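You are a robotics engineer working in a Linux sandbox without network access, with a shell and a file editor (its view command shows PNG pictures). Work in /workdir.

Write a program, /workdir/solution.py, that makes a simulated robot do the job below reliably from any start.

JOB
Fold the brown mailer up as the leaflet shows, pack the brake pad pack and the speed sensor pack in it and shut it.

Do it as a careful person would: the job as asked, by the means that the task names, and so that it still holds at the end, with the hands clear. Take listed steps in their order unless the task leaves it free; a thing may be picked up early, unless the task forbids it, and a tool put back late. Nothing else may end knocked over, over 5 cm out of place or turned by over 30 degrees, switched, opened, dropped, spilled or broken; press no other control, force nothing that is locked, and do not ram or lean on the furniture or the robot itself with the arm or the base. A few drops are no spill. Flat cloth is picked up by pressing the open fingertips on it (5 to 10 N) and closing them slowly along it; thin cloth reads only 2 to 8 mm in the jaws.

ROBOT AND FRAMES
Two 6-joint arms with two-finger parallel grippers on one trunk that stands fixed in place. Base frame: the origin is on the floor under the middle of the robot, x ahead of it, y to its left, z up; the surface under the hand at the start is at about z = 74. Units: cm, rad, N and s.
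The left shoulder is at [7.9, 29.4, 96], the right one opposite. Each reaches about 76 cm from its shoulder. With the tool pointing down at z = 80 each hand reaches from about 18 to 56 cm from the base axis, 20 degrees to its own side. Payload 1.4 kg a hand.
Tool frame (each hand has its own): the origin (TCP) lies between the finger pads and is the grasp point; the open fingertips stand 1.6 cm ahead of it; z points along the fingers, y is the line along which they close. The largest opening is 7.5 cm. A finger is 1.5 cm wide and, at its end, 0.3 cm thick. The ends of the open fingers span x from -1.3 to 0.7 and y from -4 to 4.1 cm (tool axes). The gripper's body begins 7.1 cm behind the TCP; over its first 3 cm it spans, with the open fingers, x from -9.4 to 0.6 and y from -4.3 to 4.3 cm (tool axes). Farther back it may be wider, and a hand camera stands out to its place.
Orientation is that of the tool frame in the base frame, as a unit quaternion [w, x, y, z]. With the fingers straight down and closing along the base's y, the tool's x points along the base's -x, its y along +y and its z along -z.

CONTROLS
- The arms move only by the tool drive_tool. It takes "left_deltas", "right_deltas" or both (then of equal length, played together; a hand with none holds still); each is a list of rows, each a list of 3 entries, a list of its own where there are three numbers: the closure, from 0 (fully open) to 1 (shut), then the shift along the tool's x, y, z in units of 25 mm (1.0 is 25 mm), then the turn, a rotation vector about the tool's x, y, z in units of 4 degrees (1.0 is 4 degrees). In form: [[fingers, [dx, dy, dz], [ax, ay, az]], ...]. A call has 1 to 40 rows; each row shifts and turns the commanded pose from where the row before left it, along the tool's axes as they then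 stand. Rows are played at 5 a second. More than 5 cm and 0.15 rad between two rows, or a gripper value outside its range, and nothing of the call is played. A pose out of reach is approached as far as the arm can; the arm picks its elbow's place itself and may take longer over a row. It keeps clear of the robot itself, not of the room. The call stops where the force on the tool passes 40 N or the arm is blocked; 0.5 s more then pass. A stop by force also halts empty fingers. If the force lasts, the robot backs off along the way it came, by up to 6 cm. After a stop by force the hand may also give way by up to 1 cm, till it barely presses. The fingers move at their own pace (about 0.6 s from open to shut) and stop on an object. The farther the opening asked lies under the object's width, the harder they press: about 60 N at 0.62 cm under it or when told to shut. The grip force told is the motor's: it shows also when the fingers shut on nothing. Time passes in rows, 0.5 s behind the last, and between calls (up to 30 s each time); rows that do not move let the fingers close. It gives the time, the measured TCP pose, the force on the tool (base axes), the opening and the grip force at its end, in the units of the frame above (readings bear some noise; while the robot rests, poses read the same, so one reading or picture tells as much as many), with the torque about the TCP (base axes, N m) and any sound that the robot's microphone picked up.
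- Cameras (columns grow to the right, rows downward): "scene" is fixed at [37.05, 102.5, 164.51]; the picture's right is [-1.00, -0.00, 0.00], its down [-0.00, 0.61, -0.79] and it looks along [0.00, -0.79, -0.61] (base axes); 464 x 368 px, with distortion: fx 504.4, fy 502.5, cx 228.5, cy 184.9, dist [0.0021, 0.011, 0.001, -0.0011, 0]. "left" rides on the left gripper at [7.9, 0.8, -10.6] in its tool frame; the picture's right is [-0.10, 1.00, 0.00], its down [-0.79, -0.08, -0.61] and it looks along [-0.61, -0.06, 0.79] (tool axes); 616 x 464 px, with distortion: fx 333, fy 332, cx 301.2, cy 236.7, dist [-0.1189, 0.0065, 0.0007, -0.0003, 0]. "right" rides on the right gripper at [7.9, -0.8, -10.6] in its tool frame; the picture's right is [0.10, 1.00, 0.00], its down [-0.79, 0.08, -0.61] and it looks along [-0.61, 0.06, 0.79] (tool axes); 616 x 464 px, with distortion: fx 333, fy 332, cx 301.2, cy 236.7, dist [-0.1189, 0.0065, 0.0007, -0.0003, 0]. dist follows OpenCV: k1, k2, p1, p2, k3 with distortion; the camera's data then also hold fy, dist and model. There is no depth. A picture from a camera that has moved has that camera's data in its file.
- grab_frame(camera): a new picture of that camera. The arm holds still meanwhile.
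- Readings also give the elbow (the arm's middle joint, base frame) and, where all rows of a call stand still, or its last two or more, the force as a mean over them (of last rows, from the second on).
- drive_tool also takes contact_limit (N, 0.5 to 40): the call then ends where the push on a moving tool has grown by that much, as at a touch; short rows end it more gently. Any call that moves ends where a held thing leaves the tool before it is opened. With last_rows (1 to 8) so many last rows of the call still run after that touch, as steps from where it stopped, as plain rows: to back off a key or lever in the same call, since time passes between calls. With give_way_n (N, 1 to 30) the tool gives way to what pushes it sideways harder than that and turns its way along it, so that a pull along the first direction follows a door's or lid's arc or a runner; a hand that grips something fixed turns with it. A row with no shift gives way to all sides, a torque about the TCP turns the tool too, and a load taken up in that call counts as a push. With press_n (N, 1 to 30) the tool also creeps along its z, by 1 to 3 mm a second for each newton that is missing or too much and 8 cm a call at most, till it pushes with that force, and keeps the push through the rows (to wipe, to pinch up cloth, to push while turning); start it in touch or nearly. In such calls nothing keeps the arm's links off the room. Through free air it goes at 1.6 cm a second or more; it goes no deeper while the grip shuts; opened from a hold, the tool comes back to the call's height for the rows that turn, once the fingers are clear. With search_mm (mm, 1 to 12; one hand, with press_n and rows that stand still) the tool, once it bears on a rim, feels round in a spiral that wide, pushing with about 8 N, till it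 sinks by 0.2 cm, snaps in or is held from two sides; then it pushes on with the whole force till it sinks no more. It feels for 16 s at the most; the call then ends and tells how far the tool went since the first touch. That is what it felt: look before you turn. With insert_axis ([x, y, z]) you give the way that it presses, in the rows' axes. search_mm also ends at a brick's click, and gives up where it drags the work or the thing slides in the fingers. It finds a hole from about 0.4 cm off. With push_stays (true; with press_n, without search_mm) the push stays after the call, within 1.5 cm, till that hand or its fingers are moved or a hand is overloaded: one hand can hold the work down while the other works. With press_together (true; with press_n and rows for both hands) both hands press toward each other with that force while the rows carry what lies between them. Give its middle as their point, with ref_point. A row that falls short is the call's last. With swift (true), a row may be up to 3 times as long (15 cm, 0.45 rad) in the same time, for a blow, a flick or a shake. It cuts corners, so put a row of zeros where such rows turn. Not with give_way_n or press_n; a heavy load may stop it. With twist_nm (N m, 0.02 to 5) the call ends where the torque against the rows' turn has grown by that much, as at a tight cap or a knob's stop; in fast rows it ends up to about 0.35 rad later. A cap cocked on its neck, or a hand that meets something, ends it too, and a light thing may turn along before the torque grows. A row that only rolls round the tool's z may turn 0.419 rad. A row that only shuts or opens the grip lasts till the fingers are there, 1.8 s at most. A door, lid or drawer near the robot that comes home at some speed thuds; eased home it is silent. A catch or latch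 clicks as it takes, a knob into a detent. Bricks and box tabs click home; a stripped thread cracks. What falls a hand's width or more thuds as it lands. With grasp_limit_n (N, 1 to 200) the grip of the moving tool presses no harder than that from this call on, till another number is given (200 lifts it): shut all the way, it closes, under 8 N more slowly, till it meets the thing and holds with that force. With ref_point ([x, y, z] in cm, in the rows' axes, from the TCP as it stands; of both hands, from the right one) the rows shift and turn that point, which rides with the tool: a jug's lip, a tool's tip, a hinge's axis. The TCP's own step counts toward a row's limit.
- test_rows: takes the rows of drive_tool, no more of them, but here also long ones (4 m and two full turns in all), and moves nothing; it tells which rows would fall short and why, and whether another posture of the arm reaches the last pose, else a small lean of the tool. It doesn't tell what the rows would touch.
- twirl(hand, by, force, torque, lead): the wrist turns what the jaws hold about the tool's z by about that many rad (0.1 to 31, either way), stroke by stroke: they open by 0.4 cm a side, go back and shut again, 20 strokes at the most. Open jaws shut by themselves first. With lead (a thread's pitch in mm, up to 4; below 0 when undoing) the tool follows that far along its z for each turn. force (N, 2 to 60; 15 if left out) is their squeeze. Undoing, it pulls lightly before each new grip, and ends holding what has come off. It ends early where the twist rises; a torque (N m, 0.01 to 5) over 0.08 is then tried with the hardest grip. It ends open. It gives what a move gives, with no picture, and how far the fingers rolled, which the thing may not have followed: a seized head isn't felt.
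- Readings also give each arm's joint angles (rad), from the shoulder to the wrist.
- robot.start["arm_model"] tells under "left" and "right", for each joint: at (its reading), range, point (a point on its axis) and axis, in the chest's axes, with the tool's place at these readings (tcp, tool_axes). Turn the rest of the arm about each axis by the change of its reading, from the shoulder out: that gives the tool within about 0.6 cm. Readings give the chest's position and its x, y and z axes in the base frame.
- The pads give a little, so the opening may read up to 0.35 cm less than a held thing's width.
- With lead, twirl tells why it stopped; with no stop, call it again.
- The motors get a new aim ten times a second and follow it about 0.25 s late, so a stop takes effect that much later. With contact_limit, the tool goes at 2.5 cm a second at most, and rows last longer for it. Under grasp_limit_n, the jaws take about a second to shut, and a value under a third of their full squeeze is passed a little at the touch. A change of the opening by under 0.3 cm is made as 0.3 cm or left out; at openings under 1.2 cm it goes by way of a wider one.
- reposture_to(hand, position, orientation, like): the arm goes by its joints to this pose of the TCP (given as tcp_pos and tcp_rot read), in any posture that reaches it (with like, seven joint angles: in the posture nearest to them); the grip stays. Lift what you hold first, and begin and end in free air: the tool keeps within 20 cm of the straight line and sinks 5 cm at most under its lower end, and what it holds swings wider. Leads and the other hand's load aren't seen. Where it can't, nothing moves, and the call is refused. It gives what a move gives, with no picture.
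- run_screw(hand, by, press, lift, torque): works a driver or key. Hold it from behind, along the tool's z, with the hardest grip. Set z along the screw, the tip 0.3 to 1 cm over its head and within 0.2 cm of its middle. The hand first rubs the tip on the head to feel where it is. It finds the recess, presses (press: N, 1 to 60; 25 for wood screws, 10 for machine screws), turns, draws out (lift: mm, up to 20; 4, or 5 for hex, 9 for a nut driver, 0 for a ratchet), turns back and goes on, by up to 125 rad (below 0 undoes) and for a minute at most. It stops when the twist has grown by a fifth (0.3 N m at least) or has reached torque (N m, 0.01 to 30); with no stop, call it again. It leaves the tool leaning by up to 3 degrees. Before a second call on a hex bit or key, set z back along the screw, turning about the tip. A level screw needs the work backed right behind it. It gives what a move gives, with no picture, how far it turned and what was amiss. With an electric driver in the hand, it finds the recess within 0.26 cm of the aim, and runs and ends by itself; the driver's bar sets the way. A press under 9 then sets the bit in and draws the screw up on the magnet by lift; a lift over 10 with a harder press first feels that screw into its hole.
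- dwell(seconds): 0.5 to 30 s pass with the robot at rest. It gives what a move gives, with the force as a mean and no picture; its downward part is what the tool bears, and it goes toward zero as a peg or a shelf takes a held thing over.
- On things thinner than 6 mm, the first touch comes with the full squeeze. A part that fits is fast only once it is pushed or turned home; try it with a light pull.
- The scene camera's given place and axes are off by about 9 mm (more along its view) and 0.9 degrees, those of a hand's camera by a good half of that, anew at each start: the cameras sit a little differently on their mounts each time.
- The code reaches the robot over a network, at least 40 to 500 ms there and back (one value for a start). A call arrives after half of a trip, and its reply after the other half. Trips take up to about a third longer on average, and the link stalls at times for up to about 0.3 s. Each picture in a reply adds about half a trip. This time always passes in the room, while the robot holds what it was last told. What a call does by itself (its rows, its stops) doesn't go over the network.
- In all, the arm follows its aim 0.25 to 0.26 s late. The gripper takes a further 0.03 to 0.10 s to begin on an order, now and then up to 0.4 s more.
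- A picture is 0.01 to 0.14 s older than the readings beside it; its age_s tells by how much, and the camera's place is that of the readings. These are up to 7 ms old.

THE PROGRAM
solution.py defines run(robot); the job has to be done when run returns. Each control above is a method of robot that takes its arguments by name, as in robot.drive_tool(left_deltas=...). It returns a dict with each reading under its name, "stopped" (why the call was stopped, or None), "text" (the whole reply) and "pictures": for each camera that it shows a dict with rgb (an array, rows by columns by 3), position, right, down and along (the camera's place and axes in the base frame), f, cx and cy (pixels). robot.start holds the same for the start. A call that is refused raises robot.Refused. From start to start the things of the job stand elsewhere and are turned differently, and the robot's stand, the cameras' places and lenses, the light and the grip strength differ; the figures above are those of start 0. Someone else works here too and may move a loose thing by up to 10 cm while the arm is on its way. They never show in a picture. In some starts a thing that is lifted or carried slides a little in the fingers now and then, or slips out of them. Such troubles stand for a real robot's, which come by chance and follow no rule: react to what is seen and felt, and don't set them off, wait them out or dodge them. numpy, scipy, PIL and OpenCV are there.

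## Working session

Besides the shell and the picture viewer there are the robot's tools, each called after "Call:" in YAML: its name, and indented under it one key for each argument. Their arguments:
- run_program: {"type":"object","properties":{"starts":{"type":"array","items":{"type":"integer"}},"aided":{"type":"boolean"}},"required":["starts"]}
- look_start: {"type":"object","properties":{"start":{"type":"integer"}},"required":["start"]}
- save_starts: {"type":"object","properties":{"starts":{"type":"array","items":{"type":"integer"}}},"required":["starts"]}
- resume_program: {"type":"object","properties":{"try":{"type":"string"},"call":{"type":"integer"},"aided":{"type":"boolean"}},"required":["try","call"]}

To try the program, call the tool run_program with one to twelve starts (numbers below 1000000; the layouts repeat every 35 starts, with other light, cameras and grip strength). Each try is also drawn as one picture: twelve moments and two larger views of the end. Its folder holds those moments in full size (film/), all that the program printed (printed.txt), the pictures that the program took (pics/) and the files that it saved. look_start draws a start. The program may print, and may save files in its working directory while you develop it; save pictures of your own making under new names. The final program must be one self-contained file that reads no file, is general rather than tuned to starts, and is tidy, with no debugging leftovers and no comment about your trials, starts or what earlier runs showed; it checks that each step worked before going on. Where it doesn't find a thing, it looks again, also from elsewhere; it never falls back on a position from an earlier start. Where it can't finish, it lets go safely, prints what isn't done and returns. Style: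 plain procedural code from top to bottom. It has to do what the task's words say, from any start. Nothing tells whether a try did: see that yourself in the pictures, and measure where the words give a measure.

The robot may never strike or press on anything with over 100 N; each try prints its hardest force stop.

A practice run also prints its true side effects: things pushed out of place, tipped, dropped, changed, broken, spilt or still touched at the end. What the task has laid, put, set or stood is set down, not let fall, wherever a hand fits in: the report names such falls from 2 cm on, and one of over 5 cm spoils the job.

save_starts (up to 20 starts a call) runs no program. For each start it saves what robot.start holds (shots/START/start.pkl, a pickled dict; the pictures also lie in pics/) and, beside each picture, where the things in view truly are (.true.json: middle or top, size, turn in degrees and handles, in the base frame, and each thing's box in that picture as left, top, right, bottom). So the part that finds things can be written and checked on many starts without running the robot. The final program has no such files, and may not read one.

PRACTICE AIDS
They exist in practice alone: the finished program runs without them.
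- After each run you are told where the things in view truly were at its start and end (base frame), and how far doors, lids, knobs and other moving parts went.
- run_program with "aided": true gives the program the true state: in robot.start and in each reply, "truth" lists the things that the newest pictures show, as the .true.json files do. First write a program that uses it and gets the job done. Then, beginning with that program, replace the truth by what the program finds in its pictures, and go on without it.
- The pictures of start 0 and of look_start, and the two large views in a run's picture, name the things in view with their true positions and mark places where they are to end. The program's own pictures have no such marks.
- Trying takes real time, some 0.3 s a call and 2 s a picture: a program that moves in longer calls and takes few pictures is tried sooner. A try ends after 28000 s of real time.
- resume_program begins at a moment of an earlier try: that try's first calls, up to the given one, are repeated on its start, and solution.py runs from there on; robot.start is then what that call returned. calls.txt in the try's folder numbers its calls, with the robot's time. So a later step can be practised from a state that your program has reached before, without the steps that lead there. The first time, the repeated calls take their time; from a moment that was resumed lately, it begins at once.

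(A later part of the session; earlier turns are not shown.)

```bash
cd /workdir; python3 sm.py 124
```

```text
== 124_start10 setbrakpadpackasid{}51; turnblan{}69; turnblan{}86; turnblan{}103; #lay_out t258
   raisfronandbackwall{back=62/62 front=60/62 base=0/0}174; brinboxhome{}191; brinboxhome{}209; stanfronwallup{fe-=-7/-4 fe+=-7/-4}242; #fold_front_and_back t460
   foldbackear{be+=83/82}258; foldfronear{fe-=-6/-3 fe+=96/95}264; foldbackear{be-=89/88}282; foldfronear{fe-=93/92}288; #fold_ears t587
   raissidewall{outer-=46/45}304; raissidewall{outer+=40/40}329; H:click, click locksidewall{top+=68/82 fe+=96/90}394; brinboxhome{}411; H:click, click locksidewall{top-=73/80 inner-=103/99}488; #fold_sides t948
   packbrakpadpack{}513; packspeesenspack{}540; #pack_both t1035
   creatuck{tuck=28/34}573; foldtuck{tuck=66/67}584; foldwing{wing-=92/92}627; foldwing{wing+=93/92}675; #fold_lid t1260
   shutlid{}729; #shut_lid t1332
  
== 124_start11 !set the brake pad pack aside: the fingers did not close on the pack setbrakpadpackasid{}40; setbrakpadpackasid{}63; setspeesenspackasid{}87; turnblan{}105; turnblan{}122; turnblan{}140; #lay_out t357
   raisfronandbackwall{back=62/63 front=63/63 base=0/0}205; brinboxhome{}224; brinboxhome{}242; stanfronwallup{}275; #fold_front_and_back t564
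   foldbackear{be+=85/84}289; foldfronear{fe+=95/94}295; foldbackear{be-=90/88}314; foldfronear{fe-=97/95}320; #fold_ears t695
   raissidewall{outer-=43/41}333; raissidewall{top-=1/5 outer+=39/37}359; H:click, click locksidewall{top-=1/5 top+=73/81 fe+=95/90 inner+=102/98}425; brinboxhome{}438; H:click, click locksidewall{wing-=6/0 top-=69/81 fe-=96/90 inner-=106/98}492; #fold_sides t1011
   packbrakpadpack{}518; packspeesenspack{}543; #pack_both t1098
   creatuck{tuck=34/34}565; foldtuck{tuck=65/66}577; foldwing{wing-=89/91}630; foldwing{wing-=88/91 wing+=91/90}678; #fold_lid t1337
   shutlid{wing-=88/91}729; shutlid{wing-=87/91}740; #shut_lid t1433
  
== 124_start12 setspeesenspackasid{}43; turnblan{}61; #lay_out t198
   STOP(t268 row 3 (right hand): the force on the tool passed its limit a) !raise the front and back walls: the right hand was held up LOST@129 ERR[4.4, 7.3, 0.5]@129 raisfronandbackwall{}144; raisfronandbackwall{front=4/5 back=44/44 base=44/44}163; raisfronandbackwall{back=63/64 front=64/64 inner-=4/-0 base=0/0}192; brinboxhome{inner-=4/-0 inner+=4/-0}211; brinboxhome{inner-=4/-0 inner+=3/0}227; stanfronwallup{fe-=-6/-1 inner-=4/-0 fe+=-7/-1}257; #fold_front_and_back t564
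   foldbackear{fe-=-6/-1 inner-=4/-0 fe+=-5/-1 be+=85/84}272; foldfronear{fe-=-6/-1 inner-=3/-0 fe+=98/96}278; foldbackear{fe-=-4/-1 be-=89/87}297; foldfronear{fe-=89/90}303; #fold_ears t699
   raissidewall{fe-=87/90 outer-=44/42}316; raissidewall{top-=0/5 outer+=39/38}342; H:click, click locksidewall{top-=1/5}424; brinboxhome{inner-=6/2 top-=1/5}442; H:click, click locksidewall{wing-=6/1 top-=77/81}501; #fold_sides t1071
   packbrakpadpack{}530; packspeesenspack{}556; #pack_both t1165
   creatuck{tuck=27/34}582; foldtuck{tuck=64/65}593; foldwing{wing-=92/93}636; foldwing{wing+=93/94}682; #fold_lid t1396
   p0.33 shutlid{wing-=89/93}728; shutlid{wing-=89/93}742; #shut_lid t1492
  
== 124_start3 setspeesenspackasid{}48; turnblan{}65; #lay_out t188
   raisfronandbackwall{back=63/64 front=64/63 base=0/0}133; brinboxhome{}152; brinboxhome{}171; stanfronwallup{fe-=-6/-1 fe+=-6/-1}202; #fold_front_and_back t392
   foldbackear{fe-=-6/-1 fe+=-5/-1 be+=86/85}218; foldfronear{fe-=-6/-1 fe+=95/93}224; foldbackear{fe-=-4/-1 be-=90/88}243; foldfronear{fe-=94/93}249; #fold_ears t521
   raissidewall{outer-=43/41}262; raissidewall{top-=1/5 outer+=41/40}287; H:click, click locksidewall{top-=2/5 top+=63/82 fe+=95/90 inner+=111/98 be+=83/90}358; locksidewall{top-=74/70 fe-=94/90 inner-=102/109}451; H:click, click locksidewall{top-=71/80 fe-=93/90 inner-=105/99}480; #fold_sides t956
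   packbrakpadpack{}506; packspeesenspack{}529; #pack_both t1036
   creatuck{tuck=30/31}559; foldtuck{tuck=67/68}571; foldwing{wing-=90/92}620; foldwing{wing-=88/92 wing+=89/92}662; #fold_lid t1266
   shutlid{wing+=88/92 wing-=88/92 lid=85/91}707; #shut_lid t1329
  
== 124_start8 setbrakpadpackasid{}47; turnblan{}65; turnblan{}82; #lay_out t245
   raisfronandbackwall{back=62/64 front=64/64 base=0/0}155; brinboxhome{}170; brinboxhome{}190; stanfronwallup{}233; #fold_front_and_back t461
   foldbackear{be+=85/85}249; foldfronear{fe+=95/95}255; !fold the back ear: the hands find no room for this foldbackear{be-=0/0}260; !fold the back ear: the hands find no room for this foldbackear{be-=0/0}262; !fold the back ear: the hands find no room for this foldbackear{be-=0/0}264; brinboxhome{}280; foldbackear{be-=87/85}296; foldfronear{fe-=95/95}302; #fold_ears t627
   raissidewall{outer-=48/45}319; raissidewall{top-=1/6 outer+=48/45}345; H:click, click locksidewall{top-=2/6 top+=66/81 fe+=95/90 inner+=108/98}407; H:click, click locksidewall{top-=77/80 fe-=94/90 be-=82/90}467; #fold_sides t927
   packbrakpadpack{}489; packspeesenspack{}518; #pack_both t1015
   creatuck{tuck=34/34}546; foldtuck{tuck=65/68}559; foldwing{wing-=82/90}603; foldwing{wing-=92/96}635; foldwing{wing-=91/96 wing+=91/93}684; #fold_lid t1305
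   shutlid{wing-=90/96}737; #shut_lid t1378
  
== 124_start9 setbrakpadpackasid{}47; setspeesenspackasid{}66; turnblan{}83; #lay_out t238
   raisfronandbackwall{front=63/64 back=62/64 base=0/0}153; brinboxhome{}171; brinboxhome{}191; stanfronwallup{}228; #fold_front_and_back t473
   foldbackear{be+=86/85}244; foldfronear{fe+=94/93}250; foldbackear{be-=89/88}269; foldfronear{fe-=96/95}275; #fold_ears t616
   raissidewall{outer-=45/44}291; raissidewall{top-=1/4 outer+=46/43}316; H:click, click locksidewall{top+=67/80 inner+=108/99 be+=83/90}385; H:click, click locksidewall{wing-=4/0 top-=77/81 fe-=96/90}442; #fold_sides t942
   packbrakpadpack{}469; packspeesenspack{}501; #pack_both t1046
   creatuck{tuck=31/32}529; foldtuck{tuck=64/65}539; foldwing{wing-=89/91}587; foldwing{wing+=93/91}637; #fold_lid t1304
   p0.30 shutlid{}682; #shut_lid t1380
  
```

```bash
cd /workdir; ls; wc -l src/*.py; cat src/m_job.py
```

```text
cal0.pkl
cal10.pkl
cal_off.py
err0.pkl
err0.py
err1.py
exp.py
exp_a.py
exp_full.py
exp_lift.py
final.py
fit0.py
kin.py
kp.py
last.sh
lg.sh
lib0.py
mk.sh
mos.py
off.py
old
ov.py
ov2.py
pics
pr.sh
runs
shots
sm.py
solution.py
src
start0
sub.py
t.py
t2.py
tips0.py
tips1.py
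top.py
tr.py
trc.py
v
   290 src/a_arm.py
   140 src/d_model.py
   218 src/e_plan.py
   334 src/f_cam.py
   136 src/g_hands.py
   122 src/h_find.py
   160 src/i_packs.py
   116 src/j_place.py
   299 src/k_fold.py
   123 src/l_lid.py
   116 src/m_job.py
   132 src/x_dev.py
  2186 total


# ---------------------------------------------------------------- the job

def fold(name):
    return S["folds"][name]


def bring_home(slack):
    achieve("bring the box home", lambda: near_to(S["home"], slack), lambda: carry_box(S["home"]), tries=6)


def bend(what, name, least, step, most=130):
    """Works on one crease until it rests at some least angle."""
    def from_home():
        if S["attempt"]:
            attempt = S["attempt"]
            bring_home(1.5)
            S["attempt"] = attempt
        step()

    achieve(what, lambda: fold(name) >= least, from_home, {name: range(0, most + 1, 5)})


def lay_out():
    survey()
    choose_places()
    dev_note("places", S["first"], S["home"])
    withdraw()
    for name in PACKS:
        achieve("set the %s aside" % name, lambda: name in S["packs"] and not in_the_way(S["packs"][name]["at"]), lambda: park(name))
    achieve("turn the blank", lambda: near_to(S["first"], 4) and walls_can_rise(S["box"]), lambda: drag_blank(S["first"]), tries=10)
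    track(views_round(5))


def fold_front_and_back():
    shapes = [(share * angle, angle) for share in (0, 1) for angle in range(0, 96, 5)]
    achieve("raise the front and back walls", lambda: min(fold("front"), fold("back")) - fold("base") > 40, raise_walls,
            {("base", "back"): shapes, "back": (), "front": range(0, 96, 5)}, tries=6)
    bring_home(2.5)
    bend("stand the front wall up", "front", 78, lambda: overbend_front(1))


def fold_ears():
    bring_home(3.5)
    for name in ("back ear+", "front ear+", "back ear-", "front ear-"):
        bend("fold the " + name[:-1], name, 78, lambda: fold_ear(name))


def lift_flap(side, least):
    bend("raise a side wall", "outer" + MARK[side], least, lambda: raise_side(side), 90)


def lock_side(side):
    def step():
        bring_home(2.5)
        lift_flap(side, 30)
        roll_side(side)

    flap = tuple(name + MARK[side] for name in ("outer", "top", "inner"))
    shapes = [(90, 82, 98), (90, 70, 108)] + [(a, b, c) for a in (40, 55, 70, 85) for b in (5, 25, 45, 65) for c in (5, 25, 45, 65)]
    S["clicks"] = 0
    achieve("lock a side wall", lambda: S["clicks"] and rolled(side), step,
            {flap: shapes, **{name: () for name in flap}, "back": range(50, 95, 5), "wing" + MARK[side]: range(0, 80, 8)}, tries=6)
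    fix({**dict(zip(flap, shapes[0])), "front ear" + MARK[side]: 90, "back ear" + MARK[side]: 90, "front": 89, "back": 90, "base": 0})


def fold_sides():
    for side in (-1, 1):
        lift_flap(side, 33)
    for side in (1, -1):
        lock_side(side)


def pack_both():
    for name, side in ((BRAKE, -1), (SENSOR, 1)):
        achieve("pack the " + name, lambda: stowed(name), lambda: put_in(name, side), tries=6)
        S["packs"].pop(name)


def fold_lid():
    bend("crease the tuck", "tuck", 25, crease_tuck)
    bend("fold the tuck", "tuck", 50, palm_tuck)
    for side in (-1, 1):
        bend("fold a wing", "wing" + MARK[side], 84, lambda: fold_wing(side))


def shut_lid():
    def step():
        if fold("lid") > 72:
            return press_lid()
        if fold("lid") < 25:
            bring_home(2.0)
        swing_lid()

    shapes = [(lid, tuck) for lid in range(0, 66, 8) for tuck in (65, 80)] + [(lid, 178 - lid) for lid in range(70, 92, 3)]
    achieve("shut the lid", lid_is_shut, step, {("lid", "tuck"): shapes, "lid": (), "tuck": ()}, tries=5)


STAGES = (lay_out, fold_front_and_back, fold_ears, fold_sides, pack_both, fold_lid, shut_lid)


def run(robot):
    set_up(robot)
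    left = list(STAGES)
    try:
        while left:
            left[0]()
            left.pop(0)
    except (Hitch, robot.Refused) as hitch:
        print("Stopped: %s. Not done: %s." % (hitch, ", ".join(stage.__name__.replace("_", " ") for stage in left)))
    for ending in (hands_off, withdraw) if left else (withdraw,):
        try:
            ending()
        except (Hitch, robot.Refused) as hitch:
            print("While taking the hands away: %s." % hitch)
```

```bash
cd /workdir; cat src/e_plan.py src/g_hands.py
```

```text
# ---------------------------------------------------------------- choosing how the hands stand

UP = np.array([0.0, 0.0, 1.0])
FINGERS = 2 * len(FINGER)
TIPS = np.r_[np.tile(FINGER[:, 2] > -0.5, 2), np.zeros(len(BODY) + 11, bool)]
HULL = np.array([[0, 3.3, -0.4, 3.5], [0, -3.3, -0.4, 3.5], [-4.3, 0, -7.3, 8.5], [8.7, 0, -12.1, 3.5]])
SWAYING = ("lid", "tuck", "wing+", "wing-")
COARSE = np.r_[np.tile((FINGER[:, 2] > 1.2) | (FINGER[:, 2] < -2.5), 2), np.ones(len(BODY) + 11, bool)]


def to_room(point):
    origin, B = box_frame(S["box"])
    return origin + B @ np.asarray(point, float)


def to_mailer(points, box=None):
    origin, B = box_frame(S["box"] if box is None else box)
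    return (points - origin) @ B


def pokes(toward, spread, tilts, best, step=30):
    """Tool axes that point down and, tilted, toward a heading or beside it, at any roll; with what each costs."""
    options = []
    for tilt in tilts:
        for aside in spread if tilt else [0]:
            R = turn("z", np.degrees(np.arctan2(toward[1], toward[0])) + aside) @ turn("y", -tilt) @ DOWN
            options += [(R @ turn("z", roll), abs(tilt - best) / 150 + abs(aside) / 300) for roll in range(0, 360, step)]
    return options


def straddles(across, pitches, best=0.0):
    """Tool axes whose fingers close along a line, pitched about it; with what each costs."""
    across = unit(across)
    z = unit(across * across[2] - UP)
    return [(spin(across * np.radians(pitch)) @ frame(z, flip * np.cross(across, z)), abs(pitch - best) / 150)
            for pitch in pitches for flip in (1, -1)]


def clearance(centres, radii, at):
    """How clear an arm's balls are, at a stop, of the card, the table and the packs: 1 is ample, 0 touches.

    The fingertips may touch the panels that the stop names under touch, the whole fingers those under grip.
    """
    local, folds = to_mailer(centres, at.get("box")), dict(S["folds"], **at.get("folds", {}))
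    finger = np.arange(len(radii)) < FINGERS
    ample, gap = np.where(finger, 0.5, 1.3), np.full(local.shape[:-1], 99.0)
    for name, near in gaps_to_card(local, folds):
        if name in at.get("clasp", ()):
            continue
        if name in at.get("grip", ()):
            near = near + 99 * finger
        elif name in at.get("touch", ()):
            near = near + 99 * TIPS + 0.4 * finger
        elif name in SWAYING:
            near = near - at.get("sway", 0.1) * np.maximum(local[..., 2] - 3, 0)
        gap = np.minimum(gap, near)
    gap = np.min([gap, np.where(TIPS, 99, centres[..., 2] - TABLE), gap_to_things(centres)], 0)
    for name, pack in S["packs"].items():
        if name not in at.get("grip", ()):
            near = (centres - pack["at"]) @ turn("z", pack["yaw"]) - [0, 0, pack["size"][2] / 2]
            gap = np.minimum(gap, np.linalg.norm(np.maximum(np.abs(near) - pack["size"] / 2, 0), axis=-1) - 0.5)
    return ((gap - radii) / ample).min(-1)


def gap_to_body(hand, q):
    """How far the hull that the robot keeps round a hand is from its chest and shoulders."""
    p, R = forward(hand, q)
    centres = np.abs(p[..., None, :] + HULL[:, :3] @ np.swapaxes(R, -1, -2))
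    chest = np.linalg.norm(np.maximum(centres - [14.6, 40, 85.3], 0), axis=-1)
    shoulder = np.linalg.norm(np.maximum(np.abs(centres - [6.8, 30, 92]) - [0, 0, 5], 0), axis=-1) - 3.7
    return (np.minimum(chest, shoulder) - HULL[:, 3]).min(-1)


def gap_between(a, a_radii, b, b_radii):
    a, b = a[..., COARSE, :], b[..., COARSE, :]
    squares = (a ** 2).sum(-1)[..., :, None] + (b ** 2).sum(-1)[..., None, :] - 2 * a @ np.swapaxes(b, -1, -2)
    return (np.sqrt(np.maximum(squares, 0)) - a_radii[COARSE, None] - b_radii[COARSE]).min((-1, -2))


def rate(hand, way, options, keep):
    """The best of the options (axes, cost, shift) for a hand to go a way: (score, axes, shift, balls at each stop)."""
    axes, costs = np.array([o[0] for o in options]), np.array([o[1] for o in options])
    shifts = np.array([o[2] if len(o) > 2 else np.zeros(3) for o in options])
    costs = costs + 0.25 * (S["attempt"] > 0) * np.random.default_rng(S["attempt"]).random(len(costs))
    postures, score = [], np.ones(len(options))
    for s in way:
        origin, B = box_frame(s.get("box", S["box"]))
        R = B @ s["R"] @ axes
        q, room = inverse(hand, origin + (s["tip"] + shifts @ s["R"].T) @ B.T - TIP * R[..., 2], R)
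        postures.append(q)
        room = np.minimum(room, S[hand]["outmost"] + 0.15 - SIDE[hand] * q[:, 0])
        score = np.min([score, (room - 0.03) / 0.15, (gap_to_body(hand, q) - 0.8 - np.linalg.norm(s["force"]) / 8) / 2.5], 0)
    alive, balls = np.nonzero(score > 0)[0], []
    if not len(alive):
        return []
    for s, q in zip(way, postures):
        balls.append(arm_balls(hand, q[alive], s["opening"]))
        score[alive] = np.minimum(score[alive], clearance(*balls[-1], s))
    centres = np.stack([b[0] for b in balls], 1).astype(np.float32)
    order = [k for k in np.argsort(costs[alive] - score[alive])[:keep] if score[alive[k]] > 0]
    return [dict(score=score[alive[k]], cost=costs[alive[k]], axes=axes[alive[k]], shift=shifts[alive[k]], balls=centres[k],
                 radii=balls[0][1]) for k in order]


def grips(inward, pitches, best=0.0):
    """Tool axes, in a flat panel's frame, that take it by its faces; with what each costs."""
    z = np.r_[inward, 0.0]
    return [(turn("z", p) @ frame(z, flip * np.cross(UP, z)), abs(p - best) / 150) for p in pitches for flip in (1, -1)]


def shifted(options, shifts):
    """Each of the options at each of some shifts (x, y, z, cost)."""
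    return [(R, cost + shift[3], np.array(shift[:3], float)) for R, cost in options for shift in shifts]


def holding_way(way):
    return [stop([0, 0, 0.3], force=-20 * UP, folds=s.get("folds", {}), touch=s.get("under", ("base", "outer+", "outer-"))) for s in way]


def holds(spots, tilts=(0, 15, 28, 40, 50)):
    """Ways to press a closed hand on any of some spots (x, y, z, cost)."""
    return shifted([(R, np.arccos(-R[2, 2]) / 4) for R, _ in pokes([1, 0], range(0, 360, 30), tilts, 0)[::2]], spots)


def standing(hand):
    """An arm where it is, in the form of a rated option."""
    centres, radii = arm_balls(hand, S[hand]["q"] + deflection(S[hand]["q"], S[hand]["errors"]), S[hand]["opening"])
    return dict(score=1.0, cost=0.0, balls=centres[None], radii=radii)


def best_plan(way, options, other_way=None, other_options=None, hands=HANDS):
    """Which hand goes a way and how, and how the other goes its own (without one, it stays where it is); or None."""
    best, plan = -9.0, None
    for hand in hands:
        firsts = rate(hand, way, options, 40)
        seconds = rate(OTHER[hand], other_way, other_options, 250) if firsts and other_way else [standing(OTHER[hand])]
        count = min(len(way), len(other_way or way))
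        for first in firsts if seconds else []:
            if first["score"] - first["cost"] <= best:
                break
            apart = gap_between(first["balls"][:count], first["radii"], np.array([s["balls"][:count] for s in seconds]), first["radii"]).min(1)
            score = np.minimum(np.minimum([s["score"] for s in seconds], (apart - 2.5) / 3.5), first["score"])
            total = np.where(score > 0, score - first["cost"] - [s["cost"] for s in seconds], -9)
            if total.max() > best:
                k = total.argmax()
                best, plan = total[k], dict(first, hand=hand, score=score[k], other=dict(seconds[k], hand=OTHER[hand]))
    return plan


def choose(way, options, other_way=None, other_options=None, hands=HANDS):
    """The best plan; where there is none, a place at which there would be one becomes the box's home."""
    plan = best_plan(way, options, other_way, other_options, hands)
    if plan:
        dev_plan(plan)
        return plan
    shifts = (np.array(list(np.ndindex(3, 5, 3))) - [1, 2, 1]) * [2, 3, 8]
    for home in S["home"] + shifts[np.argsort(np.linalg.norm(shifts * [1.2, 1, 0.3], axis=1))]:
        if S["inside"][cell(home)] >= min(8, S["inside"][cell(S["home"])]):
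            there = [stops and [dict(s, box=home) for s in stops] for stops in (way, other_way)]
            plan = best_plan(there[0], options, there[1], other_options, hands)
            if plan and plan["score"] > 0.25:
                S["home"] = home
                break
    raise Hitch("the hands find no room for this")


def in_room(plan, way):
    """A way in the mailer's frame, as the chosen hand goes it."""
    stops = []
    for s in way:
        origin, B = box_frame(s.get("box", S["box"]))
        stops.append(dict(s, tip=origin + B @ (s["tip"] + s["R"] @ plan["shift"]), R=B @ s["R"] @ plan["axes"], force=(s["force"].reshape(2, 3) @ B.T).ravel()))
    return stops


def travel(hand, goal):
    """Goes to a stop through free air, by the joints, over or round whatever is in the way."""
    arm, other = S[hand], S[OTHER[hand]]
    start, end = arm["q"], within_limits(joints_for(hand, goal["tip"] - TIP * goal["R"][:, 2], goal["R"])[0])
    obstacle = arm_balls(OTHER[hand], other["q"], other["opening"])
    opening, outmost = max(arm["asked"], goal["opening"]), max(SIDE[hand] * start[0], SIDE[hand] * end[0], min(0.45, arm["outmost"]))
    chance, best, t = np.random.default_rng(0), (-99.0, None), np.linspace(0, 1, 12)[:, None]
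    for attempt in range(80):
        lift = np.array([0, -0.12 * min(attempt, 3 + attempt % 3), 0, 0, 0, 0])
        vias = [within_limits(q + lift + chance.normal(0, [0.3, 0.15, 0.15, 0.2, 0.2, 0.3]) * (attempt > 5)) for q in (start, end)]
        for via in vias:
            via[0] = SIDE[hand] * min(SIDE[hand] * via[0], outmost)
        corners = [start] + vias + [end]
        path = np.concatenate([a + (b - a) * t for a, b in zip(corners[:-1], corners[1:])])
        centres, radii = arm_balls(hand, path + deflection(start, arm["errors"]), opening)
        clear = np.min([clearance(centres, radii + arm["load"] * TIPS, {}) / 2.5,
                        gap_between(centres, radii, *obstacle) / 5, gap_to_body(hand, path) / 2.5], 0)
        tips = forward(hand, path)[0]
        needed = np.minimum(min(clear[0], 1) + np.linalg.norm(tips - tips[0], axis=1) / 8 - 0.15,
                            min(clear[-1], 1) + np.linalg.norm(tips - tips[-1], axis=1) / 8 - 0.15)
        margin = (clear - np.minimum(needed, 1)).min()
        if margin > best[0]:
            best = margin, corners
        if margin >= 0:
            break
    dev_travel(hand, attempt, best[0])
    route = []
    for a, b in zip(best[1][:-1], best[1][1:]):
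        rows = int(np.ceil(max(np.linalg.norm(forward(hand, a)[0] - forward(hand, b)[0]) / 3.5, np.abs(a - b).max() / 0.125)))
        route += [(a + (b - a) * k / rows, arm["asked"], np.zeros(6)) for k in range(1, rows + 1)]
    route.append((end, goal["opening"], np.zeros(6)))
    if not play({hand: against_friction(hand, route)}):
        gone = int(np.argmin([np.abs(q - arm["q"]).max() for q, _, _ in route]))
        play({hand: against_friction(hand, route[:gone][::-1] + [(start, *route[0][1:])])})
        raise Hitch("the %s arm was stopped on its way" % hand)
    # In free air, what the joints miss tells how far the motors' aim has strayed from where it is thought to be.
    miss = end - arm["q"] + BACKLASH * arm["lag"]
    dev_miss(hand, goal, miss)
    arm["aim"] = arm["aim"] - np.clip(0.8 * miss - 0.5 * np.clip(miss, -0.012, 0.012), -0.06, 0.06) * (not arm["load"])
    if goal["exact"]:
        settle(hand, goal)


# ---------------------------------------------------------------- what every step needs

ALL = tuple(PANELS)
MARK = {1: "+", -1: "-"}


def posture_stop(hand, q):
    """The stop of an open hand at a posture that is given for the left arm, and mirrored for the right."""
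    p, R = true_pose(hand, np.array(q) * [SIDE[hand], 1, 1, 1, SIDE[hand], SIDE[hand]])
    return stop(p + TIP * R[:, 2], R, JAW)


def withdraw(hands=HANDS):
    """Takes hands to where they are out of the way and their cameras see the mailer."""
    for hand in hands:
        swing = min(0.45 + np.clip(SIDE[hand] * S["box"][1], -25, 0) / 45, S[hand]["outmost"])
        rest = posture_stop(hand, [swing, 0.36, 1.85, 1.29, -1.03, 1.1])
        if np.linalg.norm(pose_of(hand)[0] - rest["tip"]) > 4:
            travel(hand, rest)


def free_hands():
    return [hand for hand in HANDS if np.linalg.norm(S[hand]["force"]) < 3]


def observe(worked=None, stir=1.0):
    """Brings the belief up to date with a picture from each hand that bears no load. Says whether they fit."""
    return track([look(hand) for hand in free_hands()], worked, stir)


def views_round(count):
    """Views of the mailer from postures that differ as much as they can."""
    views = []
    for hand in HANDS:
        withdraw([OTHER[hand]])
        options = [(R, 0, -15 * R[:, 2]) for R, _ in pokes([1, 0], range(0, 360, 30), (0, 25, 50), 0)]
        way, taken = [stop([0, 2, 4], opening=JAW)], [S[hand]["q"]]
        plans, other = rate(hand, way, options, 999), standing(OTHER[hand])
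        goals = [in_room(plan, way)[0] for plan in plans
                 if plan["score"] > 0.9 and gap_between(plan["balls"], plan["radii"], other["balls"], plan["radii"])[0] > 6]
        postures = np.array([inverse(hand, goal["tip"], goal["R"])[0] for goal in goals])
        for _ in range(count if goals else 0):
            k = np.linalg.norm((postures[:, None] - taken) * [2, 2, 2, 1, 1, 0.4], axis=2).min(1).argmax()
            taken.append(postures[k])
            travel(hand, goals[k])
            views.append(look(hand))
    withdraw()
    return views


def go(plan, way):
    if not move(plan["hand"], in_room(plan, way)):
        raise Hitch("the %s hand was held up" % plan["hand"])


def approach(plan, first):
    """The chosen hand comes to a stop and makes sure from there where the mailer is."""
    travel(plan["hand"], in_room(plan, [first])[0])
    before = S["box"].copy()
    if not observe(stir=0.5) or np.abs((S["box"] - before) * [1, 1, 0.3]).max() > 2.5:
        raise Hitch("the mailer is not where it was")


def follow(plan, way):
    approach(plan, way[0])
    go(plan, way[1:])


def press(plan, force):
    """Sets a closed hand on its spot and keeps it pressing there."""
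    follow(plan, [stop([0, 0, 4]), stop([0, 0, 1.1], exact=0.25), stop([0, 0, 0.3], step=0.3), stop([0, 0, 0.3], force=-force * UP)])


def let_go(hand, opening=0.0):
    """Takes the load off a hand, opens it if asked, and draws it back along its fingers or upward."""
    tip, R = pose_of(hand)
    move(hand, [stop(tip, R, S[hand]["asked"])])
    if opening:
        jaws(hand, opening, 3)
    away = -R[:, 2] if opening else unit(UP - R[:, 2])
    for back in (6.5, 4, 2):
        if joints_for(hand, tip + back * away - TIP * R[:, 2], R)[1] > 0:
            return move(hand, [stop(tip + back * away, R, S[hand]["asked"], step=2)])


def hands_off():
    """Sets down what is carried, and lets go of everything."""
    S.pop("hold", None)
    for hand in sorted(HANDS, key=lambda hand: np.linalg.norm(S[hand]["force"])):
        tip, R = pose_of(hand)
        if S[hand]["load"] and S[hand]["squeeze"] > 8:
            for height in np.arange(tip[2] - 1, TABLE, -1):
                lower = stop([*tip[:2], height], R, S[hand]["asked"], step=0.5, near=1.2)
                if joints_for(hand, lower["tip"] - TIP * R[:, 2], R)[1] < 0 or not move(hand, [lower]):
                    break
        S[hand]["load"] = 0.0
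        if tip[2] < TABLE + 22:
            let_go(hand, np.clip(S[hand]["asked"] + 1.4, 3, JAW))


def take_stock(worked):
    """Looks at what a step has done, if need be from other sides."""
    withdraw(free_hands())
    if not observe(worked):
        hands_off()
        anywhere = {name: range(0, 121, 8) for name in ALL[1:] if name not in S["fixed"]}
        if not track(views_round(3), {**worked, **anywhere}, 2.0):
            raise Hitch("the mailer is not to be seen")


def achieve(what, done, step, worked=None, tries=4):
    """Repeats a step until the pictures show that it is done; worked names the creases that it bends."""
    for attempt in range(tries):
        if done():
            return
        try:
            S["attempt"] = attempt
            step()
        except Hitch as hitch:
            print("%s: %s" % (what, hitch))
            hands_off()
        take_stock(worked or {})
        if S.get("hold") and not done():
            release()
            take_stock(worked or {})
        dev_step(what)
    if not done():
        raise Hitch("could not " + what)


def riding(name, point, folds, **more):
    """A stop that rides on a panel."""
    R, t = folded(dict(S["folds"], **folds))[name]
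    return stop(R @ np.asarray(point, float) + t, R, folds=folds, **more)
```

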